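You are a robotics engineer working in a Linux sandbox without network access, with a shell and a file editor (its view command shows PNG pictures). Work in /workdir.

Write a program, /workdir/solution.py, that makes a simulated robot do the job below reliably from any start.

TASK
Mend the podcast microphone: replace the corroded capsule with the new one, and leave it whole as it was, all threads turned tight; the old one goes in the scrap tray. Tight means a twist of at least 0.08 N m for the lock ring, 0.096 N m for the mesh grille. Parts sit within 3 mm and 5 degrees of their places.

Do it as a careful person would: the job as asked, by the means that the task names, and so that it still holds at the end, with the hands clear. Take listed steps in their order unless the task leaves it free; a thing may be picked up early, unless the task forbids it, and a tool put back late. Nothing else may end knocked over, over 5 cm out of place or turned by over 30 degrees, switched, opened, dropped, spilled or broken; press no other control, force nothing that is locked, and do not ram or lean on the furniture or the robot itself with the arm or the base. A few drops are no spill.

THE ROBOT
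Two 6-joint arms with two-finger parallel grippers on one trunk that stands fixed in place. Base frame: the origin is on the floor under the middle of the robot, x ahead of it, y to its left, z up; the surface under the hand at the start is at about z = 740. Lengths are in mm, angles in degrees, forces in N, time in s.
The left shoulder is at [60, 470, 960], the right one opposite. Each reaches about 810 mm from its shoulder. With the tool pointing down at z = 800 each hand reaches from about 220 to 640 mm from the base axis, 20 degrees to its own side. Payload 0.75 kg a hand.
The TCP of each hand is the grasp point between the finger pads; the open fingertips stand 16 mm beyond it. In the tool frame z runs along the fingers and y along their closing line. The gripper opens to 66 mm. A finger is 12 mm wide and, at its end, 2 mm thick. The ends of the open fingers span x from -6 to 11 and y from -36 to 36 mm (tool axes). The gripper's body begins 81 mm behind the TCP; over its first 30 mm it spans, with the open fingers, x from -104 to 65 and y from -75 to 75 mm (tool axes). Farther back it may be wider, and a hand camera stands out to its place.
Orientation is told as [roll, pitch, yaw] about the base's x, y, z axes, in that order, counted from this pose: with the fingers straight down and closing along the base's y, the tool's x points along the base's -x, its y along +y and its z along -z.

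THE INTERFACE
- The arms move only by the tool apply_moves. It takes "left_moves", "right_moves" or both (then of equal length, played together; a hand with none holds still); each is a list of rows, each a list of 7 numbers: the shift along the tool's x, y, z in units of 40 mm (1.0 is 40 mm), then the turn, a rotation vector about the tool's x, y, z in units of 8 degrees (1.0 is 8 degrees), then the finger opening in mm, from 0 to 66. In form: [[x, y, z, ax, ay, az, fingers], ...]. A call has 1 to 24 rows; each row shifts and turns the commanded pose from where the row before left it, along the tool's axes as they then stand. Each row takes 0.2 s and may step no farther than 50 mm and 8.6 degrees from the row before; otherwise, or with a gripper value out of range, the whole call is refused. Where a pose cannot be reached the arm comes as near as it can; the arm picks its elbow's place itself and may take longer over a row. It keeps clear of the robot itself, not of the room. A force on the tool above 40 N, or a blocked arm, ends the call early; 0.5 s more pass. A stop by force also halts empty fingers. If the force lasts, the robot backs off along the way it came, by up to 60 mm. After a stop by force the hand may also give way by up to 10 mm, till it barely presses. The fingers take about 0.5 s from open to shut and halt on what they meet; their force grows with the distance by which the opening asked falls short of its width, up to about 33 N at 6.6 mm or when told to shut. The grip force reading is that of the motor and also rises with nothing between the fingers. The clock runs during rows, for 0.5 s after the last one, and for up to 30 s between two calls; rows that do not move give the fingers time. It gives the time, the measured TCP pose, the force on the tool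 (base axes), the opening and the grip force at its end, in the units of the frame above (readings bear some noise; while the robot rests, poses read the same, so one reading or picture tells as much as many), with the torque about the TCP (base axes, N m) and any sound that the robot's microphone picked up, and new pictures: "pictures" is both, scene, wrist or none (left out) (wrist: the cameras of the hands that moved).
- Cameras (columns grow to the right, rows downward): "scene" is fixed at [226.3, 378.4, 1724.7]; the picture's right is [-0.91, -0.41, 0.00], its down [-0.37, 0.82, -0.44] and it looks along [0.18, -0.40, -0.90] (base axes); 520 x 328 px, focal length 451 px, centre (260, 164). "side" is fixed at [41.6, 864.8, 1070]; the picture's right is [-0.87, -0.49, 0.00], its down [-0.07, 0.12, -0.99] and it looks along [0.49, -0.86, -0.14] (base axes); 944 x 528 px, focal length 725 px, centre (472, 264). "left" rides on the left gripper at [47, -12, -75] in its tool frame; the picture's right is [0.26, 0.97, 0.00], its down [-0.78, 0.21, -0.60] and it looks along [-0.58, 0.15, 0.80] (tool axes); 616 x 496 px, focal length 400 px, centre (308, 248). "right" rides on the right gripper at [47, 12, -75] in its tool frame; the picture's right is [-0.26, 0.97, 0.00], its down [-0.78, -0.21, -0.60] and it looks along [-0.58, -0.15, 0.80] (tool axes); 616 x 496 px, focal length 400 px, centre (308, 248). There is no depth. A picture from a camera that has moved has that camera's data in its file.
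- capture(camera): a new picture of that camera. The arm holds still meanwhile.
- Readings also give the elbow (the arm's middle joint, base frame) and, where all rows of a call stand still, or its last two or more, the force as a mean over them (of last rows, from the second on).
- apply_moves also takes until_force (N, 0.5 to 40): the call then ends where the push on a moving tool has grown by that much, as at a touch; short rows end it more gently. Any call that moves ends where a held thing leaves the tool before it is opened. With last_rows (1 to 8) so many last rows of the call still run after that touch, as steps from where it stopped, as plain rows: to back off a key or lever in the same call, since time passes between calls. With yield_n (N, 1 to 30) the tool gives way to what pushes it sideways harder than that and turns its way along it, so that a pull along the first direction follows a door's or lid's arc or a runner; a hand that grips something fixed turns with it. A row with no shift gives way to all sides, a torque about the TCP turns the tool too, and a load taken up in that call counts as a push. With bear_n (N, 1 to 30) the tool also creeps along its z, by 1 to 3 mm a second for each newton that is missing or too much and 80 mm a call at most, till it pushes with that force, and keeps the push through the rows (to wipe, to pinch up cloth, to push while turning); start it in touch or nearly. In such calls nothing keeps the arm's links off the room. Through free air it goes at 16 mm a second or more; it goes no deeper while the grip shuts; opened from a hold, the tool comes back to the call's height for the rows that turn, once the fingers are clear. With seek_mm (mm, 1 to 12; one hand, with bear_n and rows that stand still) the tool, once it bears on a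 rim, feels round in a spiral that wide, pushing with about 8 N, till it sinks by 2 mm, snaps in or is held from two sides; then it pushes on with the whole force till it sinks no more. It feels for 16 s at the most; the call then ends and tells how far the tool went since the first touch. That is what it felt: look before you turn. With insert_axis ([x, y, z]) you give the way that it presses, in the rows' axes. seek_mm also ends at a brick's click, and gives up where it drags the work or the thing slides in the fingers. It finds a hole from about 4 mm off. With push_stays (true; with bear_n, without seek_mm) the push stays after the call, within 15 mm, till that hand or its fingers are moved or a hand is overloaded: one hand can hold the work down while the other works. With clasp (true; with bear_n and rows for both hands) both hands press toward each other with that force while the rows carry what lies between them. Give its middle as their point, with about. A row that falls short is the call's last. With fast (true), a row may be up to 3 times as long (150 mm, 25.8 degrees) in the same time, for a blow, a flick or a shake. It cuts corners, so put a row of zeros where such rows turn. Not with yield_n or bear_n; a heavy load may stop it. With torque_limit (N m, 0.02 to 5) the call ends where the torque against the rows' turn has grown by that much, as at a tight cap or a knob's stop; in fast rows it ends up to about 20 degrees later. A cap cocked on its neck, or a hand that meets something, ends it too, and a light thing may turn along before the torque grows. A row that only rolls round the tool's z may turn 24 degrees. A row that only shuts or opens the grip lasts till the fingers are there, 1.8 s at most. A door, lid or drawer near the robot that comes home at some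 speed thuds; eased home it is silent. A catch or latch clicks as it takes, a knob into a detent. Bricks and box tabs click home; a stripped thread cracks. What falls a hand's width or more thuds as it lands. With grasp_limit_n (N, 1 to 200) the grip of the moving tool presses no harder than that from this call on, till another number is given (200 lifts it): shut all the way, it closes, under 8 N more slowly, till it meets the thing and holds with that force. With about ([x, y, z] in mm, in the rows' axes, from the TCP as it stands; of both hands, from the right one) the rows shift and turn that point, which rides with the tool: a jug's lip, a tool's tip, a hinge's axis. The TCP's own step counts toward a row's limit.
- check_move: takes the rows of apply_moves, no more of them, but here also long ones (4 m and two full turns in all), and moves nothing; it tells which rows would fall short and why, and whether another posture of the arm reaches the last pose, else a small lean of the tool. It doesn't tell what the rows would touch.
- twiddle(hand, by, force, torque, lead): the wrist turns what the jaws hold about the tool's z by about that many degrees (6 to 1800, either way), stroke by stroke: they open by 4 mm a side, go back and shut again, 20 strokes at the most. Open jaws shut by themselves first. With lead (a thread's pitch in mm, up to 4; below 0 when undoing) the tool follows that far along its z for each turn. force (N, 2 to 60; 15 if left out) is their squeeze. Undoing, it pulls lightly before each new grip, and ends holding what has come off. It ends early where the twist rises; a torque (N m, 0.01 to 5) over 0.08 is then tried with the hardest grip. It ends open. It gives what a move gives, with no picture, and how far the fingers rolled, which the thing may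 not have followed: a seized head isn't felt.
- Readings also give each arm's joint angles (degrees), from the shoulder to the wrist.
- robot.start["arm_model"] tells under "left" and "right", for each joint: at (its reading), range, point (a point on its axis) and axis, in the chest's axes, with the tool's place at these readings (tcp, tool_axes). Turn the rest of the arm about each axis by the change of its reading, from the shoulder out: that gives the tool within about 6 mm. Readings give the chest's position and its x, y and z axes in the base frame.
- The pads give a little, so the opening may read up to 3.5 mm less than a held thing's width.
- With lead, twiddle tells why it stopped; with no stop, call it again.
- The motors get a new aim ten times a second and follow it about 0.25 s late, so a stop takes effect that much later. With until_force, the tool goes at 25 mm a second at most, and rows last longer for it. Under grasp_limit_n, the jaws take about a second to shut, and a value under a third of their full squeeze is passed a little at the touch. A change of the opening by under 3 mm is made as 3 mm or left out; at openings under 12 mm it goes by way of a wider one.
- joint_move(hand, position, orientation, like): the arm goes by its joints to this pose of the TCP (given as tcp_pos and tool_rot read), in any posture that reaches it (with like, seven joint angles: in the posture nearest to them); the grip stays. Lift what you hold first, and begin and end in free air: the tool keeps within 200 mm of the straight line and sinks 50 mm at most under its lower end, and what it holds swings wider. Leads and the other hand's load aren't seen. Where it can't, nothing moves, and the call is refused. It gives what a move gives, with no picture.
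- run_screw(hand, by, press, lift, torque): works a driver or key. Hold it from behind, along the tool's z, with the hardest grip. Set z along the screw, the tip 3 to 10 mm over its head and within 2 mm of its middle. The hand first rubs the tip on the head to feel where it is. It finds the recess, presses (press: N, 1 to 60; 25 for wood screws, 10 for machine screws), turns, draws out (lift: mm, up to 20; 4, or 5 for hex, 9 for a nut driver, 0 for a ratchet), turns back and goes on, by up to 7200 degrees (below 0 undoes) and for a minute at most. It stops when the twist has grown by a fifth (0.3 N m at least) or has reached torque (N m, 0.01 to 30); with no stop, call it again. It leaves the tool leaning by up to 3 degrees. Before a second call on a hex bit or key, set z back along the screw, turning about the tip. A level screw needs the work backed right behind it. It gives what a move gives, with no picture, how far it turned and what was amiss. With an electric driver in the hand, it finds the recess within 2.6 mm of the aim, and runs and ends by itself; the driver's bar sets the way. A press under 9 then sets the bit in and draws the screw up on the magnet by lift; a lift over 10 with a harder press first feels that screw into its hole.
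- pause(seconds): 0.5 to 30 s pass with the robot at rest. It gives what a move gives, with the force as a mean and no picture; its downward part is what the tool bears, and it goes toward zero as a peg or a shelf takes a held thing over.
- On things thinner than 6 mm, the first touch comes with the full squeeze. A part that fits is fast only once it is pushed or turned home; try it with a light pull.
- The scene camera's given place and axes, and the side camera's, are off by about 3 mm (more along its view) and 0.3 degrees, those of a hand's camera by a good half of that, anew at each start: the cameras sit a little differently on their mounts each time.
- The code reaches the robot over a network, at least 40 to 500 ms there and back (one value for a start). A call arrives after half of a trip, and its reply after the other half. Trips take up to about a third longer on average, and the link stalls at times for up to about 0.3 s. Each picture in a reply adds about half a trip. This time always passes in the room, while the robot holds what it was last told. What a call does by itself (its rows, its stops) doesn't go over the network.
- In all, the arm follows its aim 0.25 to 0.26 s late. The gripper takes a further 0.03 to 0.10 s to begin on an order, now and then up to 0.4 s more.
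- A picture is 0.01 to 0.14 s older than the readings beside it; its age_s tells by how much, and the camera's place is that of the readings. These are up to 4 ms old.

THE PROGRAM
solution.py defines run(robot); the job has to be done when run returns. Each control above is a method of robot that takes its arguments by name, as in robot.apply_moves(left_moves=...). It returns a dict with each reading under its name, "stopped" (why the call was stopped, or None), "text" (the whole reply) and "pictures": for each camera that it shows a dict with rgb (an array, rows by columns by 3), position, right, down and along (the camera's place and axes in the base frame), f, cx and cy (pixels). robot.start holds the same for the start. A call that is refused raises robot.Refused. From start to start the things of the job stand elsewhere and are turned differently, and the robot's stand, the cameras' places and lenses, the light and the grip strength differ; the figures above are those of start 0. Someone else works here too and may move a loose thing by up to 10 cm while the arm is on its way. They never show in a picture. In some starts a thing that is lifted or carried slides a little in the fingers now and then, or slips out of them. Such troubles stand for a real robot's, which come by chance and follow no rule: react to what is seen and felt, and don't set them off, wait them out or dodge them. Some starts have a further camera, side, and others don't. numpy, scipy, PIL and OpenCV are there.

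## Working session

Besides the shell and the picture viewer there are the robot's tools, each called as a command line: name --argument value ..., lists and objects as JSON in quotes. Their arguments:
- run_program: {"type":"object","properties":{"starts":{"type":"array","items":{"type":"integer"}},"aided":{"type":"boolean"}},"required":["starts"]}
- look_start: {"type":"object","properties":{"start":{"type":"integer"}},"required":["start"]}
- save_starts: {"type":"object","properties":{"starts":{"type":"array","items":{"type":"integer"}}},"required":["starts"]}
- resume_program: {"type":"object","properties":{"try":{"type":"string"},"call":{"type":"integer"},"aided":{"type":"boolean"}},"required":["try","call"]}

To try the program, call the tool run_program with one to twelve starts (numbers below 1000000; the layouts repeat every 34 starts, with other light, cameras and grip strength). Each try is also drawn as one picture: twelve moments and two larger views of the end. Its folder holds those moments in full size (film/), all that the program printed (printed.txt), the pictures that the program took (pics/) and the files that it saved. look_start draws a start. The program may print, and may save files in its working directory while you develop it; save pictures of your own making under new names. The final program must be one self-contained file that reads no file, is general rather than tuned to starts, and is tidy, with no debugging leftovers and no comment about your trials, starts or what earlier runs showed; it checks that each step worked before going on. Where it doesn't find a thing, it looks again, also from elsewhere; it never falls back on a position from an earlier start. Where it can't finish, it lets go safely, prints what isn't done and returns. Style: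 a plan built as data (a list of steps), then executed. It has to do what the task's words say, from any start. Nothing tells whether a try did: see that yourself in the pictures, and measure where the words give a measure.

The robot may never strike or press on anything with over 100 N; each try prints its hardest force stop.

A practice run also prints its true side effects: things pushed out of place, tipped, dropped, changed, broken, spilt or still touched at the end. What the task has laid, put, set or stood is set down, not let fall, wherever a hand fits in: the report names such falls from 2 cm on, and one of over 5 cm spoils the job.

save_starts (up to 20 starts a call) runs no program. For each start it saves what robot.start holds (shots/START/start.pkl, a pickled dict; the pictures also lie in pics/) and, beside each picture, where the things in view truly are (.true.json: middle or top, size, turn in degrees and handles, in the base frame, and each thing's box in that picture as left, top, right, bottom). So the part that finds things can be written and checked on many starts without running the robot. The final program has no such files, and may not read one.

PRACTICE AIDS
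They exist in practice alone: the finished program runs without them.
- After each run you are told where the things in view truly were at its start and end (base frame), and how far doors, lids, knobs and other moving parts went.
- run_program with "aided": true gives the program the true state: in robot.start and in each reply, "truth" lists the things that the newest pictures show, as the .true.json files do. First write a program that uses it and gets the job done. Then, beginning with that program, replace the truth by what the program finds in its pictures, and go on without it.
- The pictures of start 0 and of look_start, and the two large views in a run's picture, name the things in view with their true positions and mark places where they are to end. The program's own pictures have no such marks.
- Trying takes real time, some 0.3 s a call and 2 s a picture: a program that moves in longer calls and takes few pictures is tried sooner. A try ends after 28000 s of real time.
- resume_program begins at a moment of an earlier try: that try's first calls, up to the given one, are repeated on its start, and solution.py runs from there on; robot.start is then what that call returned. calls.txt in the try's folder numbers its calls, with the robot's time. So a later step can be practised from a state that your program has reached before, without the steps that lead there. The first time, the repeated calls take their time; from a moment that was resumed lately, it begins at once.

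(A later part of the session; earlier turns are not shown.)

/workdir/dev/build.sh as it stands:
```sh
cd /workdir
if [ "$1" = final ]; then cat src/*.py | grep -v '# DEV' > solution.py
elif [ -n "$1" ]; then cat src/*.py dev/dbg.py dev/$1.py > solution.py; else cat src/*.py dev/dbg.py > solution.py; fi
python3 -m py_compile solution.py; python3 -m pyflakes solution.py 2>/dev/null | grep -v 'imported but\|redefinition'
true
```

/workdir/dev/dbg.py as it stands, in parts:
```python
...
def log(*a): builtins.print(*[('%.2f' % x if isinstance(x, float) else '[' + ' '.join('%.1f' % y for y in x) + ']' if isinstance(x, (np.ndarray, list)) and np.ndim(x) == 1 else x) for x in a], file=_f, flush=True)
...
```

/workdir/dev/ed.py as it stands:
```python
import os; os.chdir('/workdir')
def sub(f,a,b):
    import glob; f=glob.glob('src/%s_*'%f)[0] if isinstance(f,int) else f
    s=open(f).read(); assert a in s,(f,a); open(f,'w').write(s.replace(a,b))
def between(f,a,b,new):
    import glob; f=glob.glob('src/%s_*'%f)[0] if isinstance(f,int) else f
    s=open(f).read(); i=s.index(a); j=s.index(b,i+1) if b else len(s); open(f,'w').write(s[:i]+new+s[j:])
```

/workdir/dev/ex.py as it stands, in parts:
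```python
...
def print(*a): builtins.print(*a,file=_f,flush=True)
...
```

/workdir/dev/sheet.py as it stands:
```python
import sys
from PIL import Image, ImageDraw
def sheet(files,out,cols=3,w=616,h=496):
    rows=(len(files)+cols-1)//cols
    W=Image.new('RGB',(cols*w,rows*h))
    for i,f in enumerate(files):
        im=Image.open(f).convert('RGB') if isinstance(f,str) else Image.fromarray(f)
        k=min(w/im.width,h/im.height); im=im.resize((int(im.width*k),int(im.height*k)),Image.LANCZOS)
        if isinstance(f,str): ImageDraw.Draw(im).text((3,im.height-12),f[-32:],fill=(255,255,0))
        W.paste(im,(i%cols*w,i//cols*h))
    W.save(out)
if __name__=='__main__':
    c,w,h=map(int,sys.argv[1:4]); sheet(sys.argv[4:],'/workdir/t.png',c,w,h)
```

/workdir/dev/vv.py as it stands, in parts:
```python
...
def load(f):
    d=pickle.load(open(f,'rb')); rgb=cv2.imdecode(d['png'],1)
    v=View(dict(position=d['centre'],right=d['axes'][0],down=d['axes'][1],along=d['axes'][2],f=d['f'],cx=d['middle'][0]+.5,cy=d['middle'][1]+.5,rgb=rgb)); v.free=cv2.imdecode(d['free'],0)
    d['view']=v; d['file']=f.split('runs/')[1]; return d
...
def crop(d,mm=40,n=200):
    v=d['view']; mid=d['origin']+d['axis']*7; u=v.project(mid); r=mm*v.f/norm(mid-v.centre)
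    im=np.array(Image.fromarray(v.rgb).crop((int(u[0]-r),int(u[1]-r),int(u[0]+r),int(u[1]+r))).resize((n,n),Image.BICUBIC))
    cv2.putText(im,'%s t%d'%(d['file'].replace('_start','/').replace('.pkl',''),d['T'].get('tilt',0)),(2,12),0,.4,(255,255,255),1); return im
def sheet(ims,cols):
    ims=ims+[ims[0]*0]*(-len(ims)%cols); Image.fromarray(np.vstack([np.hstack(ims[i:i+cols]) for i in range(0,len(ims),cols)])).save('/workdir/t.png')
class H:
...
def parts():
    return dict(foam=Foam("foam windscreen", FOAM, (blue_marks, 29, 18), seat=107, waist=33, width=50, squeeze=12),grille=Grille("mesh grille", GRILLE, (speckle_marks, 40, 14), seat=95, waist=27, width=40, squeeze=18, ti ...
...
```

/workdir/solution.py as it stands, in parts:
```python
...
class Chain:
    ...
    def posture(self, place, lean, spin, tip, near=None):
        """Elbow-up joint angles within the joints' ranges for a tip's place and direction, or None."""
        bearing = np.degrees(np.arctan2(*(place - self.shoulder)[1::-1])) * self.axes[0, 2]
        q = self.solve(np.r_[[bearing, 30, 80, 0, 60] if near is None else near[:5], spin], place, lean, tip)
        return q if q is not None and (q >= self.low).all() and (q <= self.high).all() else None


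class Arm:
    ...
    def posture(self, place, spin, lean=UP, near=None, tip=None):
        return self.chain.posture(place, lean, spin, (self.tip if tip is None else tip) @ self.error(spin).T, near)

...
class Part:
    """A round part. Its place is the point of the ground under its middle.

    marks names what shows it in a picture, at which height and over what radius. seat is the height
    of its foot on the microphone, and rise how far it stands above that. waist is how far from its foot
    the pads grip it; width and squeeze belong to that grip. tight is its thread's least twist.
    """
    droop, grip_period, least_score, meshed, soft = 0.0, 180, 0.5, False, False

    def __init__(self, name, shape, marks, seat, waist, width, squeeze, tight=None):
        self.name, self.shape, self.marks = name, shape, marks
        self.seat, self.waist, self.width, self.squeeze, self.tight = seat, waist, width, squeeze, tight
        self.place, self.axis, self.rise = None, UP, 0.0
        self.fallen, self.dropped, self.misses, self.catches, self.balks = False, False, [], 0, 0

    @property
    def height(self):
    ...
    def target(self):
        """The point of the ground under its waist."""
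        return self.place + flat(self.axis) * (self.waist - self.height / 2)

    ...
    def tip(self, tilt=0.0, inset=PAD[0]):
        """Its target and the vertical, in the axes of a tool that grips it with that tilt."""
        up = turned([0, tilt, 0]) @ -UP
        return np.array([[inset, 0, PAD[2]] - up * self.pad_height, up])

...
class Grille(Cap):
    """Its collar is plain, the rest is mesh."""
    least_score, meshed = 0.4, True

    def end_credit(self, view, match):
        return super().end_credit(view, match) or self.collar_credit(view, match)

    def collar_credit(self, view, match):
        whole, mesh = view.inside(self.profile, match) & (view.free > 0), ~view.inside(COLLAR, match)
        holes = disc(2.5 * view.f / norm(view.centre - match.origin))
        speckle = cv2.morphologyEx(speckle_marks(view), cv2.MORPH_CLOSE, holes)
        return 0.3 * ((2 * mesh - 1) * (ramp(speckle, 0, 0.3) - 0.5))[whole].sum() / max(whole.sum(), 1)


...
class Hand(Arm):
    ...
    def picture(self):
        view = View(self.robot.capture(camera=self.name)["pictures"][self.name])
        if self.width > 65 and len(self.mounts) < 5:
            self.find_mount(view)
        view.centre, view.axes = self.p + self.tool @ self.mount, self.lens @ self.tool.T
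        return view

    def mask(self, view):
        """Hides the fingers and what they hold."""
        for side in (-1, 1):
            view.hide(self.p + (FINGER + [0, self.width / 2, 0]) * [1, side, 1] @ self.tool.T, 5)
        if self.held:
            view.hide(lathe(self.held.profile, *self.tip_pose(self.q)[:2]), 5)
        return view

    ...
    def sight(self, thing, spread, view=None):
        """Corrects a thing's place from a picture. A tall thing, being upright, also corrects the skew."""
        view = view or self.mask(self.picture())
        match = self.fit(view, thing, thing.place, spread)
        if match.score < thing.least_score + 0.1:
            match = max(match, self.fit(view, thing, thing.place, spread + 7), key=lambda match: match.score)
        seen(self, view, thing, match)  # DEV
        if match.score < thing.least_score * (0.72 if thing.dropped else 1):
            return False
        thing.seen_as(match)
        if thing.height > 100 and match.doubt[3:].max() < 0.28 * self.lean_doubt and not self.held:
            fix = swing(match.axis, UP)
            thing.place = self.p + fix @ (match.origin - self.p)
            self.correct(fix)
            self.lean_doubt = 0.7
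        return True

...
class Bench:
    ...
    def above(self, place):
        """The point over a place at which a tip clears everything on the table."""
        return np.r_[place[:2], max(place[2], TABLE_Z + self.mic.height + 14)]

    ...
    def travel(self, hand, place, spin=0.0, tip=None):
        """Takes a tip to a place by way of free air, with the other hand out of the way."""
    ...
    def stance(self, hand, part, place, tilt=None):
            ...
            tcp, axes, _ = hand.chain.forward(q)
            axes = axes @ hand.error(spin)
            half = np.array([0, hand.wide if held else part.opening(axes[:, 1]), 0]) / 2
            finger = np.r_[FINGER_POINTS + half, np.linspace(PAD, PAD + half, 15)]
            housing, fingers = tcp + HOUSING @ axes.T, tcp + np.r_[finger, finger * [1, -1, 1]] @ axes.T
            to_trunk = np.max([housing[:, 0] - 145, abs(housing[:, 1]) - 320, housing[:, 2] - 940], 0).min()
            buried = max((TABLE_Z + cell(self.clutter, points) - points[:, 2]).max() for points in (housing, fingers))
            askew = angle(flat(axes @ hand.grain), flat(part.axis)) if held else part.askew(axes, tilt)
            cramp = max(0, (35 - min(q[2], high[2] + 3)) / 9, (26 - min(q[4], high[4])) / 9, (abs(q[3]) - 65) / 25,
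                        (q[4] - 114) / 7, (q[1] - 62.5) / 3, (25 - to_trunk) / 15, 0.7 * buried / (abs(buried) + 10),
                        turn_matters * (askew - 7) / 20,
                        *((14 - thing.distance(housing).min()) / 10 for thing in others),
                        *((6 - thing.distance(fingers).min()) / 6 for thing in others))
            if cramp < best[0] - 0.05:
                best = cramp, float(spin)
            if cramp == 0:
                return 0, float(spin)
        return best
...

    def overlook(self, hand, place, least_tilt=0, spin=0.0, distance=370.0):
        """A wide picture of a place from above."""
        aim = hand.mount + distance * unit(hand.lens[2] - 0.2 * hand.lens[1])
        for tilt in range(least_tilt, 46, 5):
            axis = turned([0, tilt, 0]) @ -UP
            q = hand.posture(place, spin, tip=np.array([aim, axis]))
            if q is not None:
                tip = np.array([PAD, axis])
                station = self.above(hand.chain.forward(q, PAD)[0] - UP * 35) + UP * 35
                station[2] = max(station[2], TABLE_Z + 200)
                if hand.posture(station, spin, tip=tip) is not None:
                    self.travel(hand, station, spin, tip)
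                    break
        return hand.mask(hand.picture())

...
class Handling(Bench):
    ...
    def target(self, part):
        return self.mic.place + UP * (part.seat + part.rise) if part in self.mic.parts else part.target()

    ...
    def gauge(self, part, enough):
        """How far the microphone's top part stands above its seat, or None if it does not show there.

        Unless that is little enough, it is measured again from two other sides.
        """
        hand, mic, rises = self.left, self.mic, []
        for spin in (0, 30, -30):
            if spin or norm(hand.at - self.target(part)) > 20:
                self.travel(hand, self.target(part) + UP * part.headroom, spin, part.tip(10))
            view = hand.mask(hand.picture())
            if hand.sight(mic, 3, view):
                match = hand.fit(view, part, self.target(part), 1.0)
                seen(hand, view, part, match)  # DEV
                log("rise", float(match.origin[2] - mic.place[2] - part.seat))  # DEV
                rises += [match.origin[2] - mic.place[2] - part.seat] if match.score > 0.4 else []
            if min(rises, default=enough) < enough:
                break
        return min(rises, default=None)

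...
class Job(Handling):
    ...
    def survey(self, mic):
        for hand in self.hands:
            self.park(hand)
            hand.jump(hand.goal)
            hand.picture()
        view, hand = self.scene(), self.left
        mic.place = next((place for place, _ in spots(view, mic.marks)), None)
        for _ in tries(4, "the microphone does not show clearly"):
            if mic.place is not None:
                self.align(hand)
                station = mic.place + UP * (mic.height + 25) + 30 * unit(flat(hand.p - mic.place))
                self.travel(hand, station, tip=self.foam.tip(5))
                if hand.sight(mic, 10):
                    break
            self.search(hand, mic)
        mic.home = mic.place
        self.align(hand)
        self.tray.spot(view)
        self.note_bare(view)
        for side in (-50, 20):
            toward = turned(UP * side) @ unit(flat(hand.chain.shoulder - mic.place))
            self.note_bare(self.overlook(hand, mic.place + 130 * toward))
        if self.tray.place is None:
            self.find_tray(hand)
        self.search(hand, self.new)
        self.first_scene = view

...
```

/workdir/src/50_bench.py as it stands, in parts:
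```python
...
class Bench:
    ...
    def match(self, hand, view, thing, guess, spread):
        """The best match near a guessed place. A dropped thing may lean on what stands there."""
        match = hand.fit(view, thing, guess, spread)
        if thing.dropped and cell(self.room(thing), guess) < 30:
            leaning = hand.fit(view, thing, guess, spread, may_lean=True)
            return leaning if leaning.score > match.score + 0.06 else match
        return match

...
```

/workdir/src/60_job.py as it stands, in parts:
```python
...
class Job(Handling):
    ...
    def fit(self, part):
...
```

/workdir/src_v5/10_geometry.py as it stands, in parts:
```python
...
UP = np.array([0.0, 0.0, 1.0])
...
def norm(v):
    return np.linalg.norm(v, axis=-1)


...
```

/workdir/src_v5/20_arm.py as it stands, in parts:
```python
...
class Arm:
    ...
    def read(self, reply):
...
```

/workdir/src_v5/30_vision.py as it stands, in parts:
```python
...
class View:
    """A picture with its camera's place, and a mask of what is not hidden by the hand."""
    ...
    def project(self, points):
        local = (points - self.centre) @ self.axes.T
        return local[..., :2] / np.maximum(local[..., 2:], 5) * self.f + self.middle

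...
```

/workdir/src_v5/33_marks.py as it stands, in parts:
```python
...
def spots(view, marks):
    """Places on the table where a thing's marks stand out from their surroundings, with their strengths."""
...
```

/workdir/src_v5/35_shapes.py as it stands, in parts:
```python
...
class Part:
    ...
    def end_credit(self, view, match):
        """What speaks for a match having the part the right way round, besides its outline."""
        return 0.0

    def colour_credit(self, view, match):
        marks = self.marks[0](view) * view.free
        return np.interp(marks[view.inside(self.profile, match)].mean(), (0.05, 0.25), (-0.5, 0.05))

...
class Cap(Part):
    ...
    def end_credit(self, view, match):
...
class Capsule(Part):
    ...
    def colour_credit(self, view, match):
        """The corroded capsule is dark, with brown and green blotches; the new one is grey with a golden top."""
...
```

View /workdir/t.png

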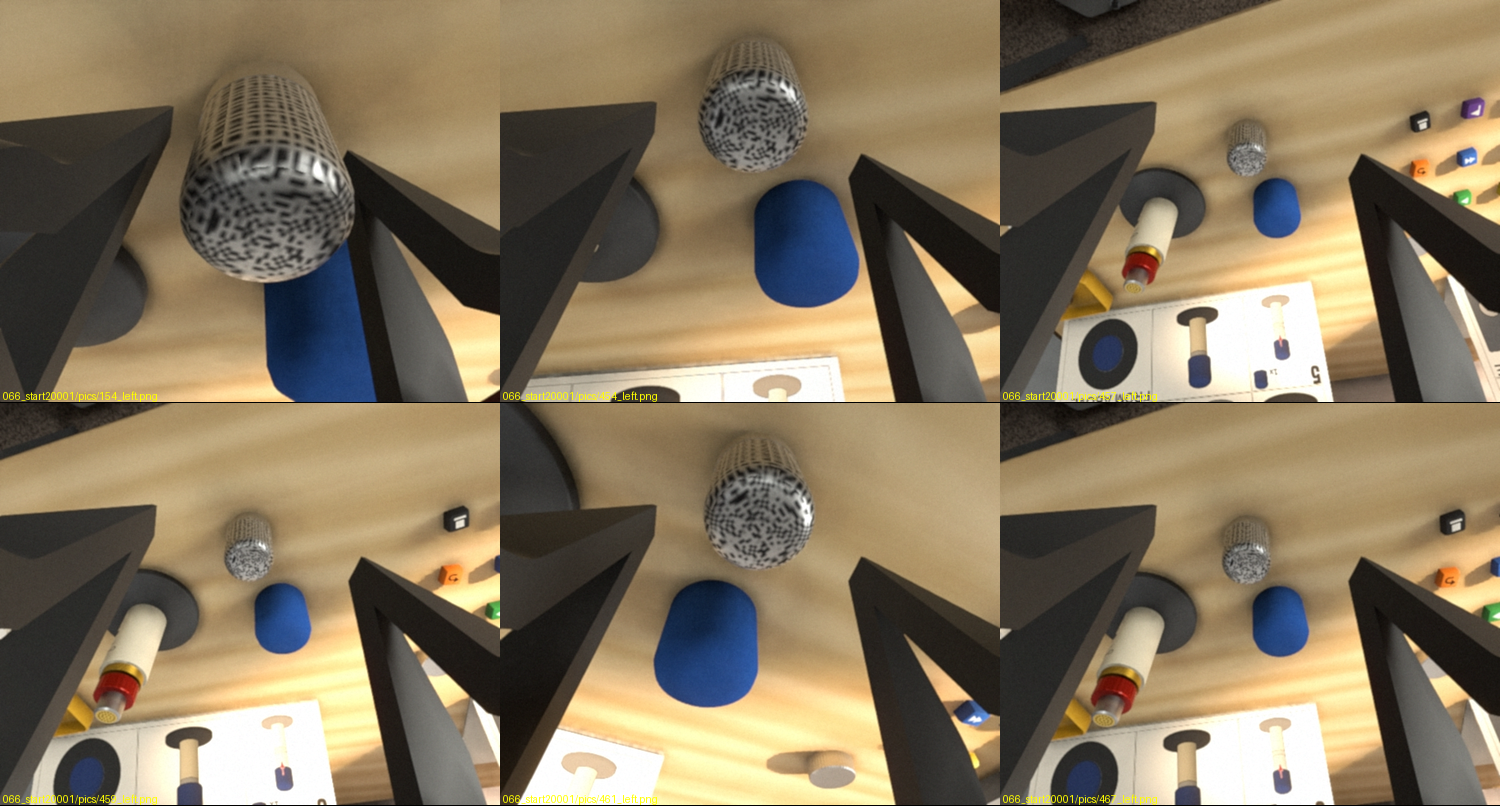

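```bash
cd /workdir; grep -n 'see mesh' runs/068_start20001/log.txt | cut -c1-140; python3 - <<'E'
import glob,re,numpy as np
S=[]
for f in sorted(glob.glob('/workdir/runs/0[456]*/log.txt')):
    T=open(f).read(); i=T.find('== put the mesh')
    m=re.findall(r'see mesh grille.*score (\S+)',T[i:])
    if i>0 and len(m)>1 and 'SLIPPED' not in T: S.append((float(m[0]),float(m[1]),f.split('/')[3]))
a=np.array([s[:2] for s in S]); print(len(a),np.percentile(a,[0,5,25,50,75,100],axis=0).round(2).T); print(sorted(S)[:6])
E
cat > dev/g9.py <<'E'
exec(open('/workdir/dev/vv.py').read())
import json
def pic(run,n,cam='left'):
    b='/workdir/runs/%s/pics/%03d_%s'%(run,n,cam); d=json.load(open(b+'.json')); d['rgb']=np.array(Image.open(b+'.png').convert('RGB')); return View(d)
if __name__=='__main__':
  for n in (154,454,457,459,461,464,467,595,597):
    v=pic('066_start20001',n); p=parts()['grille']; h=H(); h.lean_doubt=3; h.p=v.centre+80*v.axes[2]
    g=np.array([366.,296,740]) if 0 else None
    sp=spots(v,p.marks); g=min((s[0] for s in sp),key=lambda s:norm(v.project(s+UP*40)-[308,150]))
    m=h.fit(v,p,g,8); print(n,g,m.origin,np.degrees(m.axis[:2]),'score %.2f end %.2f col %.2f'%(m.score,p.end_credit(v,m),p.colour_credit(v,m)))
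E
python3 dev/g9.py
```

```text
102:  #27 see mesh grille [486.1 323.9 738.8] d [0.3 -0.5 0.1 0.1 0.2] score 0.48 dbt 0.41
335:  #72 see mesh grille [485.9 324.0 738.3] d [-0.2 0.2 -0.5 -0.2 -0.0] score 0.44 dbt 0.46
336:  #73 see mesh grille [486.4 324.3 738.8] d [0.4 0.4 0.5 0.1 0.3] score 0.48 dbt 0.36
368:  #78 see mesh grille [433.8 188.9 837.0] d [0.0 -0.0 -0.1 0.0 0.1] score 0.57 dbt 0.24
41 [[0.11 0.49 0.52 0.56 0.59 0.71]
 [0.45 0.47 0.52 0.55 0.57 0.76]]
[(0.11, 0.76, '046_start51'), (0.44, 0.48, '068_start20001'), (0.49, 0.47, '067_start30043'), (0.49, 0.5, '067_start20022'), (0.5, 0.45, '067_start30027'), (0.5, 0.52, '040_start17')]
154 [394. 320. 740.] [381.3 320.2 736.5] [-1.6  1.5] score 0.52 end 0.15 col 0.05
454 [386. 320. 740.] [394.7 317.3 739.2] [-4.8 -3. ] score 0.20 end 0.15 col 0.05
457 [394. 314. 740.] [390.  316.  737.4] [ 0.8 -0.2] score 0.47 end 0.15 col 0.05
459 [392. 316. 740.] [388.9 316.9 737.1] [0.8 0.4] score 0.45 end 0.15 col 0.05
461 [384. 324. 740.] [390.4 327.9 740. ] [-4.4 -3.5] score 0.22 end 0.15 col 0.05
464 [394. 316. 740.] [390.9 316.1 738.3] [0.6 0.1] score 0.42 end 0.15 col 0.05
467 [392. 316. 740.] [389.3 316.8 736.5] [0.9 0.2] score 0.45 end 0.15 col 0.05
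595 [380. 324. 740.] [382.8 328.9 730.7] [-3.5 -6.4] score 0.54 end 0.15 col 0.05
597 [380. 330. 740.] [379.2 321.5 735.7] [-2.8  1.5] score 0.48 end 0.15 col 0.05
```

```bash
cd /workdir; sed -n '/^class View/,/^class Match/p' src/30_vision.py; cat > /tmp/a.py <<'E'
__name__='x'; exec(open('/workdir/dev/g9.py').read())
ims=[]
for n in (454,461,595):
    v=pic('066_start20001',n); p=parts()['grille']; h=H(); h.lean_doubt=1.5; h.p=v.centre+80*v.axes[2]
    ms=[h.fit(v,p,np.array([x,y,738.]),3) for x in (380,386,392) for y in (312,318,324)]
    m=max(ms,key=lambda m:m.score); print(n,m.origin,np.degrees(m.axis[:2]),sorted(round(m.score,2) for m in ms))
    k=3; im=cv2.resize(v.rgb,None,fx=k,fy=k,interpolation=cv2.INTER_CUBIC)
    for u,g in zip(m.dev['U'],m.dev['good']): cv2.circle(im,tuple(((u+.5)*k-.5).round().astype(int).tolist()),2,(int(255*(1-g)),int(255*g),int(255*(1-g))),-1)
    c=(m.dev['U'].mean(0)*k).astype(int); ims.append(np.array(Image.fromarray(im).crop((c[0]-260,c[1]-290,c[0]+260,c[1]+330))))
sheet(ims,3)
E
python3 /tmp/a.py
```

```text
class View:
    """A picture with its camera's place, and a mask of what is not hidden by the hand."""

    def __init__(self, picture):
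        self.centre = np.array(picture["position"], float)
        self.axes = np.array([picture["right"], picture["down"], picture["along"]], float)
        self.f, self.middle = picture["f"], np.array([picture["cx"], picture["cy"]]) - 0.5
        self.rgb = np.asarray(picture["rgb"], np.uint8)
        self.tone = cv2.GaussianBlur(np.sqrt(self.rgb.astype(np.float32) + 8) * 16, (0, 0), 0.7)
        self.free = np.zeros(self.rgb.shape[:2], np.uint8)
        self.free[2:-2, 2:-2] = 1

    def project(self, points):
        local = (points - self.centre) @ self.axes.T
        return local[..., :2] / np.maximum(local[..., 2:], 5) * self.f + self.middle

    def unsquashed(self, centre, direction, share):
        """The view in which a thing that is squashed to a share of its width counts as round."""
        view, squash = copy.copy(self), np.eye(3) + (share - 1) * np.outer(direction, direction)
        view.centre, view.axes = centre + np.linalg.solve(squash, self.centre - centre), self.axes @ squash
        return view

    def pick(self, image, pixels):
        index = np.round(pixels).astype(int)
        return image[index[..., 1].clip(0, image.shape[0] - 1), index[..., 0].clip(0, image.shape[1] - 1)]

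    def sees(self, pixels):
        return self.pick(self.free, pixels) > 0

    def cover(self, points, margin=0):
        """Mask of the pixels that the convex hull of the points covers."""
        mask = np.zeros_like(self.free)
        hull = cv2.convexHull(self.project(points).round().astype(np.int32))
        cv2.fillConvexPoly(mask, hull, 1)
        if margin:
            cv2.polylines(mask, [hull], True, int(margin > 0), 2 * abs(margin))
        return mask > 0

    def inside(self, profile, match):
        return self.cover(lathe(profile, match.origin, match.axis))

    def hide(self, points, margin):
        self.free[self.cover(points, margin)] = 0

    def nearest_edges(self, tone, pixels, normals, reach):
        """For each outline pixel, the distance to the best edge along its normal and that edge's weight."""
        steps = np.arange(-reach - 1, reach + 1.25, 0.5)
        grid = pixels[:, None] + steps[None, :, None] * normals[:, None]
        tangents = (normals[:, ::-1] * [1, -1])[:, None]
        strip = sum(cv2.remap(tone, (grid + k * tangents).astype(np.float32), None, cv2.INTER_LINEAR,
                              borderMode=cv2.BORDER_REPLICATE) for k in (-1.2, 0, 1.2)) / 3
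        slope = norm(strip[:, 2:] - strip[:, :-2]) * self.sees(grid[:, 1:-1])
        before, here, after, steps = slope[:, :-2], slope[:, 1:-1], slope[:, 2:], steps[2:-2]
        peaks = here * ((here >= before) & (here > after)) * np.exp(-0.5 * (steps / reach) ** 2)
        best = np.arange(len(pixels)), peaks.argmax(1)
        before, here, after = before[best], here[best] * (peaks[best] > 0), after[best]
        between = ((after - before) / np.maximum(2 * here - before - after, 1e-3)).clip(-1, 1)
        return steps[best[1]] + 0.25 * between, (here / 8).clip(0, 1) ** 2


def disc(radius):
    return cv2.getStructuringElement(cv2.MORPH_ELLIPSE, (2 * int(round(radius)) + 1,) * 2)


def lathe(profile, origin=0.0, axis=UP):
    """Points on the circles (radius, height) around an axis."""
    return origin + np.concatenate([ROUND * r + UP * z for r, z in profile]) @ swing(UP, axis).T


def along_curve(points, pixels, gap, keep=None):
    """Points gap pixels apart on a closed curve, with their outward normals in the picture."""
    steps = np.roll(pixels, -1, 0) - pixels
    lengths = norm(steps) + 1e-9
    ends = np.r_[0, np.cumsum(lengths)]
    at = np.linspace(0, ends[-1], int(min(ends[-1] / gap, 400)) + 1, endpoint=False)
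    i = np.searchsorted(ends, at, "right") - 1
    share = ((at - ends[i]) / lengths[i])[:, None]
    found = points[i] * (1 - share) + np.roll(points, -1, 0)[i] * share
    normals = steps[i][:, ::-1] * [1, -1] / lengths[i, None]
    normals *= np.sign((normals * (pixels[i] - pixels.mean(0))).sum())
    return (found, normals) if keep is None else (found[keep[i]], normals[keep[i]])


def outline(view, shape, origin, axis, gap):
    """The visible edges of a shape: points in its own frame, and their normals in the picture.

    A shape lists convex turned pieces from the bottom up. Each has a profile and creases
    (radius, height, face), which lie on its side (0), its top (1) or its bottom (-1).
    """
    frame = swing(UP, axis)
    eye = frame.T @ (view.centre - origin)
    points, normals, covers = [], [], []
    for profile, creases in sorted(shape, key=lambda piece: max(piece[0][0][1] - eye[2], eye[2] - piece[0][-1][1])):
        ring = lathe(profile)
        pixels = view.project(origin + ring @ frame.T)
        hull = cv2.convexHull(pixels.astype(np.float32), returnPoints=False)[:, 0]
        rim = pixels[hull]
        sides = unit((np.roll(rim, -1, 0) - rim)[:, ::-1] * [1, -1])
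        sides *= np.sign((sides * (rim - rim.mean(0))).sum())
        own = sides, (sides * rim).sum(1)
        curves = [along_curve(ring[hull], rim, gap)]
        for r, z, face in creases:
            circle = ROUND * r + UP * z
            facing = np.full(len(ROUND), face * (eye[2] - z) > 0) if face else ROUND @ eye >= r
            curves.append(along_curve(circle, view.project(origin + circle @ frame.T), gap, facing))
        for is_crease, (curve, across) in enumerate(curves):
            pixels = view.project(origin + curve @ frame.T)
            shown = np.ones(len(curve), bool)
            for other, offsets in covers:
                shown &= (pixels @ other.T - offsets).max(1) > 1.5
            if is_crease:
                shown &= (pixels @ own[0].T - own[1]).max(1) < -2
            points.append(curve[shown])
            normals.append(across[shown])
        covers.append(own)
    return np.concatenate(points), np.concatenate(normals)


def robust_step(slopes, gaps, strength, reach, change, spread):
    """The step of some unknowns that closes most gaps to the edges, and how uncertain they remain."""
    step = np.zeros(len(spread))
    for width in (1, 0.8, 0.6, 0.4, 0.3, 0.3):
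        weights = strength / (1 + ((gaps - slopes @ step) / (reach * width)) ** 2) ** 2 / 4
        normal = slopes.T @ (slopes * weights[:, None]) + np.diag(spread ** -2)
        step = np.linalg.solve(normal, slopes.T @ (weights * gaps) - change / spread ** 2)
    return step, np.sqrt(np.diag(np.linalg.inv(normal)))


class Match:
454 [383.8 319.  733.2] [0.2 0.5] [np.float64(0.19), np.float64(0.2), np.float64(0.2), np.float64(0.34), np.float64(0.35), np.float64(0.35), np.float64(0.36), np.float64(0.36), np.float64(0.36)]
461 [384.5 323.4 731.7] [-2.2 -2.2] [np.float64(0.21), np.float64(0.21), np.float64(0.22), np.float64(0.31), np.float64(0.32), np.float64(0.32), np.float64(0.34), np.float64(0.35), np.float64(0.35)]
595 [380.5 324.4 731.2] [-1.2 -1.7] [np.float64(0.17), np.float64(0.4), np.float64(0.43), np.float64(0.46), np.float64(0.47), np.float64(0.47), np.float64(0.48), np.float64(0.48), np.float64(0.48)]
```

View /workdir/t.png

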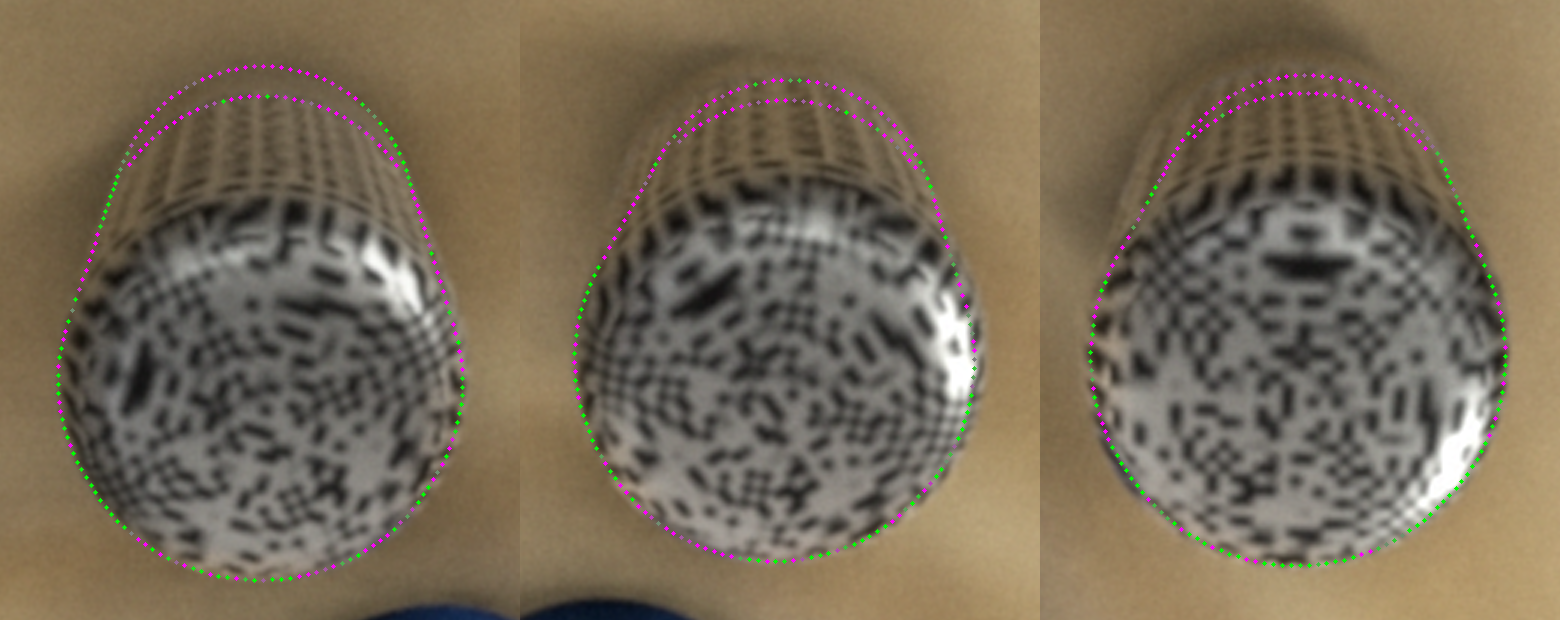

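```bash
cd /workdir; python3 - <<'E'
import glob,re,numpy as np,collections
R=collections.defaultdict(list)
for f in sorted(glob.glob('/workdir/runs/0[3456]*/log.txt')):
    T=open(f).read()
    if 'SLIPPED' in T or '== push the foam' not in T or 'forced' in T or f.split('/')[3]<'035': continue
    step=''
    for l in T.split('\n'):
        if l.startswith('=='): step=l[3:].rsplit(' t',1)[0]
        m=re.match(r'\s+#\d+ (see|hold) (.*?) \[.* score (\S+)',l)
        if m and 'like' not in l:
            R[m[1],m[2],step if m[2]=='microphone' else ''].append((float(m[3]),f.split('/')[3]))
for k in sorted(R):
    a=sorted(R[k]); print(*k,len(a),np.percentile([x[0] for x in a],[0,1,5,50]).round(2),[x[0] for x in a[:6]],a[0][1])
E
```

```text
hold corroded capsule  124 [0.66 0.68 0.71 0.8 ] [0.66, 0.68, 0.7, 0.7, 0.7, 0.7] 067_start30027
hold foam windscreen  608 [0.01 0.66 0.77 0.87] [0.01, 0.32, 0.38, 0.4, 0.4, 0.41] 047_start53
hold lock ring  165 [0.79 0.81 0.82 0.88] [0.79, 0.8, 0.81, 0.81, 0.81, 0.82] 068_start20001
hold mesh grille  159 [0.26 0.46 0.49 0.64] [0.26, 0.45, 0.47, 0.48, 0.48, 0.48] 036_start12
hold new capsule  129 [0.6  0.62 0.67 0.8 ] [0.6, 0.62, 0.63, 0.64, 0.65, 0.66] 046_start51
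see corroded capsule  153 [0.   0.16 0.76 0.87] [0.0, 0.09, 0.22, 0.22, 0.28, 0.29] 040_start16
see foam windscreen  649 [0.09 0.84 0.88 0.92] [0.09, 0.13, 0.13, 0.16, 0.8, 0.83] 040_start19
see lock ring  198 [0.   0.01 0.8  0.88] [0.0, 0.01, 0.01, 0.78, 0.78, 0.79] 053_start91
see mesh grille  195 [0.05 0.19 0.46 0.56] [0.05, 0.11, 0.2, 0.42, 0.43, 0.44] 036_start15
see microphone bring the microphone within reach 93 [0.6  0.61 0.64 0.76] [0.6, 0.61, 0.62, 0.63, 0.63, 0.64] 067_start1104
see microphone look over the bench 174 [0.95 0.96 0.97 0.99] [0.95, 0.96, 0.96, 0.96, 0.97, 0.97] 046_start56
see microphone pull off the foam windscreen 294 [0.77 0.91 0.92 0.95] [0.77, 0.8, 0.91, 0.91, 0.92, 0.92] 047_start53
see microphone push the foam windscreen on 375 [0.   0.46 0.65 0.86] [0.0, 0.11, 0.17, 0.25, 0.54, 0.61] 050_start2
see microphone put the corroded capsule in the scrap tray 126 [0.75 0.78 0.82 0.9 ] [0.75, 0.78, 0.79, 0.79, 0.81, 0.81] 040_start19
see microphone put the lock ring on 104 [0.79 0.8  0.82 0.9 ] [0.79, 0.8, 0.81, 0.82, 0.82, 0.82] 040_start19
see microphone put the mesh grille on 98 [0.66 0.66 0.67 0.85] [0.66, 0.66, 0.66, 0.67, 0.67, 0.67] 036_start6
see microphone put the microphone back in its place 18 [0.65 0.66 0.71 0.78] [0.65, 0.72, 0.72, 0.75, 0.75, 0.75] 067_start30027
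see microphone put the new capsule in 114 [0.11 0.15 0.77 0.91] [0.11, 0.15, 0.15, 0.21, 0.74, 0.76] 040_start23
see microphone set the lock ring aside 96 [0.86 0.87 0.87 0.91] [0.86, 0.87, 0.87, 0.87, 0.87, 0.87] 068_start20001
see microphone set the mesh grille aside 96 [0.63 0.64 0.66 0.71] [0.63, 0.64, 0.65, 0.66, 0.66, 0.66] 067_start30043
see microphone tighten the lock ring 285 [0.77 0.8  0.83 0.89] [0.77, 0.78, 0.78, 0.8, 0.81, 0.81] 068_start20001
see microphone tighten the mesh grille 283 [0.59 0.63 0.66 0.74] [0.59, 0.61, 0.62, 0.63, 0.63, 0.63] 054_start88
see microphone unscrew the lock ring 243 [0.83 0.85 0.87 0.91] [0.83, 0.85, 0.85, 0.86, 0.86, 0.86] 067_start20028
see microphone unscrew the mesh grille 240 [0.61 0.62 0.65 0.71] [0.61, 0.61, 0.62, 0.62, 0.63, 0.63] 054_start88
see new capsule  314 [0.1  0.13 0.15 0.71] [0.1, 0.11, 0.11, 0.13, 0.13, 0.13] 040_start21
```

```bash
cd /workdir; cat runs/0[3456]*/log.txt | grep 'see new capsule' | grep -v like | sed 's/.*score \([0-9.]*\).*/\1/' | awk '$1>0.25&&$1<0.62' | sort | uniq -c | awk '{printf "%s:%s ",$2,$1}'; echo; python3 - <<'E'
exec(open('/workdir/dev/ed.py').read())
sub(50,"""            cramp = max(0, (35 - min(q[2], high[2] + 3)) / 9, (26 - min(q[4], high[4])) / 9, (abs(q[3]) - 65) / 25,
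""","""            elbow = min(q[2], high[2] + (3 if held else -3))
            cramp = max(0, (35 - elbow) / 9, (26 - min(q[4], high[4])) / 9, (abs(q[3]) - 65) / 25,
""")
sub(35,"""    droop, grip_period, least_score, meshed, soft = 0.0, 180, 0.5, False, False
""","""    droop, grip_period, least_score = 0.0, 180, 0.5
    meshed = soft = faint = False
""")
sub(35,'''    """Its collar is plain, the rest is mesh."""
    least_score, meshed = 0.4, True
''','''    """Its collar is plain and mirrors the table, so that its outline is faint there. The rest is mesh."""
    least_score, meshed, faint = 0.4, True, True
''')
sub(40,"(0.72 if thing.dropped else 1)","(0.72 if thing.dropped or thing.faint else 1)")
sub(50,'''    def overlook(self,''','''    def peer(self, hand, part, place, least_tilt, spin=0.0):
        """A close picture, taken as if to grip the part at a place, with as much tilt as the hand's reach demands."""
        for tilt in range(least_tilt, 46, 5):
            if hand.posture(self.above(place), spin, tip=part.tip(tilt)) is not None:
                self.travel(hand, place, spin, part.tip(tilt))
                break
        return hand.mask(hand.picture())

    def overlook(self,''')
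sub(60,"""            if spin or norm(hand.at - self.target(part)) > 20:
                self.travel(hand, self.target(part) + UP * part.headroom, spin, part.tip(10))
            view = hand.mask(hand.picture())
""","""            if spin or norm(hand.at - self.target(part)) > 20:
                view = self.peer(hand, part, self.target(part) + UP * part.headroom, 10, spin)
            else:
                view = hand.mask(hand.picture())
""")
sub(60,"""                self.travel(hand, station, tip=self.foam.tip(5))
                if hand.sight(mic, 10):
""","""                if hand.sight(mic, 10, self.peer(hand, self.foam, station, 5)):
""")
E
grep -n 'SLIPPED\|micro' runs/040_start23/log.txt | sed -n '/put the new/,$p' | head -3; sed -n '/== put the new/,/== put the lock/p' runs/040_start23/log.txt | grep -v '  down\|  settle' | cut -c1-170 | head -24; sh dev/build.sh final; awk 'length>120' solution.py; diff solution.py dev/final_063.py | wc -l
```

```text
0.26:30 0.27:34 0.28:28 0.29:30 0.30:11 0.31:3 0.32:4 0.33:5 0.34:7 0.35:8 0.36:7 0.37:6 0.38:7 0.39:9 0.40:3 0.41:10 0.42:5 0.43:2 0.44:5 0.45:4 0.46:2 0.47:2 0.48:5 0.49:4 0.50:1 0.51:7 0.52:3 0.53:5 0.54:2 0.55:6 0.56:8 0.57:4 0.58:12 0.59:10 0.60:10 0.61:16 
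== put the new capsule in t439
way new capsule left 35 cramp 0.13
  #46 see new capsule [395.5 -137.8 747.9] d [-7.0 -1.8 6.4 -0.5 0.5] score 0.89 dbt 0.38
  #47 see new capsule [395.4 -137.3 748.1] d [-0.1 0.4 0.3 -0.5 0.6] score 0.88 dbt 0.40
grip new capsule t535 at [390.2 -140.5 748.8] miss [-5.1 -3.1 0.7] spin 11 F [2.4 -6.2 -0.4] tw -0.03 w 19.0  
  #48 hold new capsule [16.2 0.1 27.7] [-32.7 -0.0] d [0.0 0.1 0.1 -0.0 -0.3] score 0.84
  #49 hold new capsule [16.4 0.1 27.5] [-32.6 -0.0] d [0.2 -0.0 -0.2 0.0 -0.2] score 0.89
  #50 see microphone [377.7 76.3 744.4] d [-8.1 -4.6 3.4 -0.6 0.5] score 0.93 dbt 0.38
  #51 see microphone [388.9 84.3 741.1] d [37.8 2.3 0.9 0.0 -0.4] score 0.97 dbt 0.63 like 0.47
  #52 see microphone [387.8 83.1 740.8] d [-1.9 -1.3 -0.3 -0.0 0.0] score 0.95 dbt 0.37 like 0.45
  #53 hold new capsule [16.6 0.1 27.5] [-32.7 -0.0] d [0.2 -0.0 -0.0 -0.0 0.1] score 0.88
  #54 see microphone [377.9 76.0 744.3] d [-9.5 -6.6 3.5 -0.6 0.5] score 0.93 dbt 0.39
  #55 see microphone [388.7 84.4 741.3] d [37.7 2.3 1.1 0.0 -0.4] score 0.97 dbt 0.61 like 0.47
  #56 see microphone [388.0 82.9 740.8] d [-1.4 -1.5 -0.5 -0.0 0.0] score 0.96 dbt 0.36 like 0.46
  #57 hold new capsule [16.8 0.1 27.5] [-32.8 -0.0] d [0.2 -0.0 -0.0 -0.0 0.1] score 0.89
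  #58 see microphone [377.7 76.2 744.2] d [-9.8 -6.2 3.5 -0.6 0.6] score 0.94 dbt 0.39
  #59 see microphone [388.7 83.7 741.4] d [39.7 3.7 1.2 0.0 -0.4] score 0.96 dbt 0.61 like 0.46
  #60 see microphone [387.9 83.0 740.8] d [-1.5 -0.8 -0.5 0.0 0.0] score 0.94 dbt 0.37 like 0.44
  #61 hold new capsule [17.1 0.1 27.4] [-32.8 -0.1] d [0.2 -0.0 -0.0 -0.0 0.1] score 0.89
  #62 see microphone [377.6 77.2 744.1] d [-9.9 -5.5 3.3 -0.5 0.6] score 0.92 dbt 0.40
  #63 see microphone [389.0 83.8 741.2] d [38.1 3.8 1.0 0.0 -0.4] score 0.94 dbt 0.58 like 0.44
  #64 see microphone [387.7 83.1 740.6] d [-2.1 -0.8 -0.6 0.0 -0.0] score 0.94 dbt 0.36 like 0.44
  #65 hold new capsule [17.7 0.1 28.5] [-32.6 -0.1] d [0.8 -0.0 1.0 -0.0 -0.3] score 0.85
  #66 see microphone [377.4 76.2 744.2] d [-9.9 -6.4 3.6 -0.6 0.5] score 0.94 dbt 0.40
45
```

```bash
cd /workdir; python3 - <<'E'
import glob,re,numpy as np,collections
A=[]
for f in sorted(glob.glob('/workdir/runs/0[3456]*/log.txt')):
    T=open(f).read()
    if 'SLIPPED' in T or '== push the foam' not in T or 'forced' in T or f.split('/')[3]<'035': continue
    s=[float(m[1]) for l in T.split('\n') if 'like' not in l for m in [re.match(r'\s+#\d+ see new capsule \[.* score (\S+)',l)] if m]
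    A+=s
    if any(0.25<x<0.6 for x in s): print(f.split('/')[3],s[:12])
print(np.histogram(A,np.arange(0,1.01,.05))[0])
E
for d in runs/06[3-6]_*; do echo -n "${d#runs/0}:$(ls $d/pics/*.png | wc -l) "; done | sed 's/_start/./g'
```

```text
036_start12 [0.17, 0.18, 0.15, 0.17, 0.22, 0.14, 0.22, 0.28, 0.21, 0.25, 0.18, 0.22]
036_start13 [0.18, 0.28, 0.24, 0.72, 0.84, 0.76]
036_start14 [0.13, 0.27, 0.27, 0.61, 0.87, 0.89]
036_start15 [0.14, 0.27, 0.22, 0.2, 0.3, 0.18, 0.63, 0.76, 0.68]
036_start4 [0.29, 0.25, 0.22, 0.28, 0.26, 0.24, 0.29, 0.29, 0.2, 0.26, 0.17, 0.26]
036_start5 [0.2, 0.23, 0.16, 0.27, 0.27, 0.26, 0.23, 0.22, 0.29, 0.72, 0.86, 0.87]
040_start16 [0.26, 0.77, 0.89, 0.9]
040_start18 [0.16, 0.15, 0.23, 0.24, 0.2, 0.21, 0.48, 0.29, 0.3, 0.17, 0.3, 0.28]
040_start20 [0.14, 0.27, 0.29, 0.11, 0.15, 0.11, 0.28, 0.84, 0.88, 0.81, 0.85, 0.91]
040_start21 [0.19, 0.2, 0.1, 0.14, 0.2, 0.15, 0.21, 0.24, 0.27, 0.28, 0.24, 0.21]
040_start23 [0.29, 0.2, 0.19, 0.28, 0.89, 0.88, 0.74]
040_start25 [0.29, 0.63, 0.9, 0.86]
046_start52 [0.84, 0.86, 0.88, 0.59, 0.82, 0.93]
053_start86 [0.61, 0.69, 0.72, 0.56, 0.89, 0.91]
[ 0  0 21 28 47 40  0  0  0  1  0  3  5 11 20 32 57 31 16  2]
63.1073:93 63.1074:89 63.1075:107 63.1076:94 63.1077:100 63.1078:96 63.1079:107 63.1080:92 63.1081:94 63.1082:97 63.1083:95 63.1084:99 64.1085:101 64.1086:102 64.1087:99 64.1088:99 64.1089:101 64.1090:102 64.1091:124 64.1092:64 64.1093:108 64.1094:95 64.1095:94 65.1096:90 65.1097:91 65.1098:104 65.1099:94 65.1100:102 65.1101:95 65.1102:89 65.1103:95 65.1104:105 65.1105:99 65.1106:101 66.20001:162 66.20004:104 66.20007:98 66.20010:100 66.20013:130 66.20016:99 66.20019:95 66.20022:99 66.20025:96 66.20028:100 66.20031:109 66.20034:90 
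```

```bash
cd /workdir; cat runs/064_start1091/printed.txt; P=runs/064_start1091/pics; python3 dev/sheet.py 12 133 107 $(ls $P/*.png | tail -n +8 | head -117); cp solution.py dev/final_069.py; rm -rf src_v6; cp -r src src_v6; md5sum solution.py
```

```text
The microphone is mended.
bc4b663fb7465bbb5556bb4d419e75e3  solution.py
```

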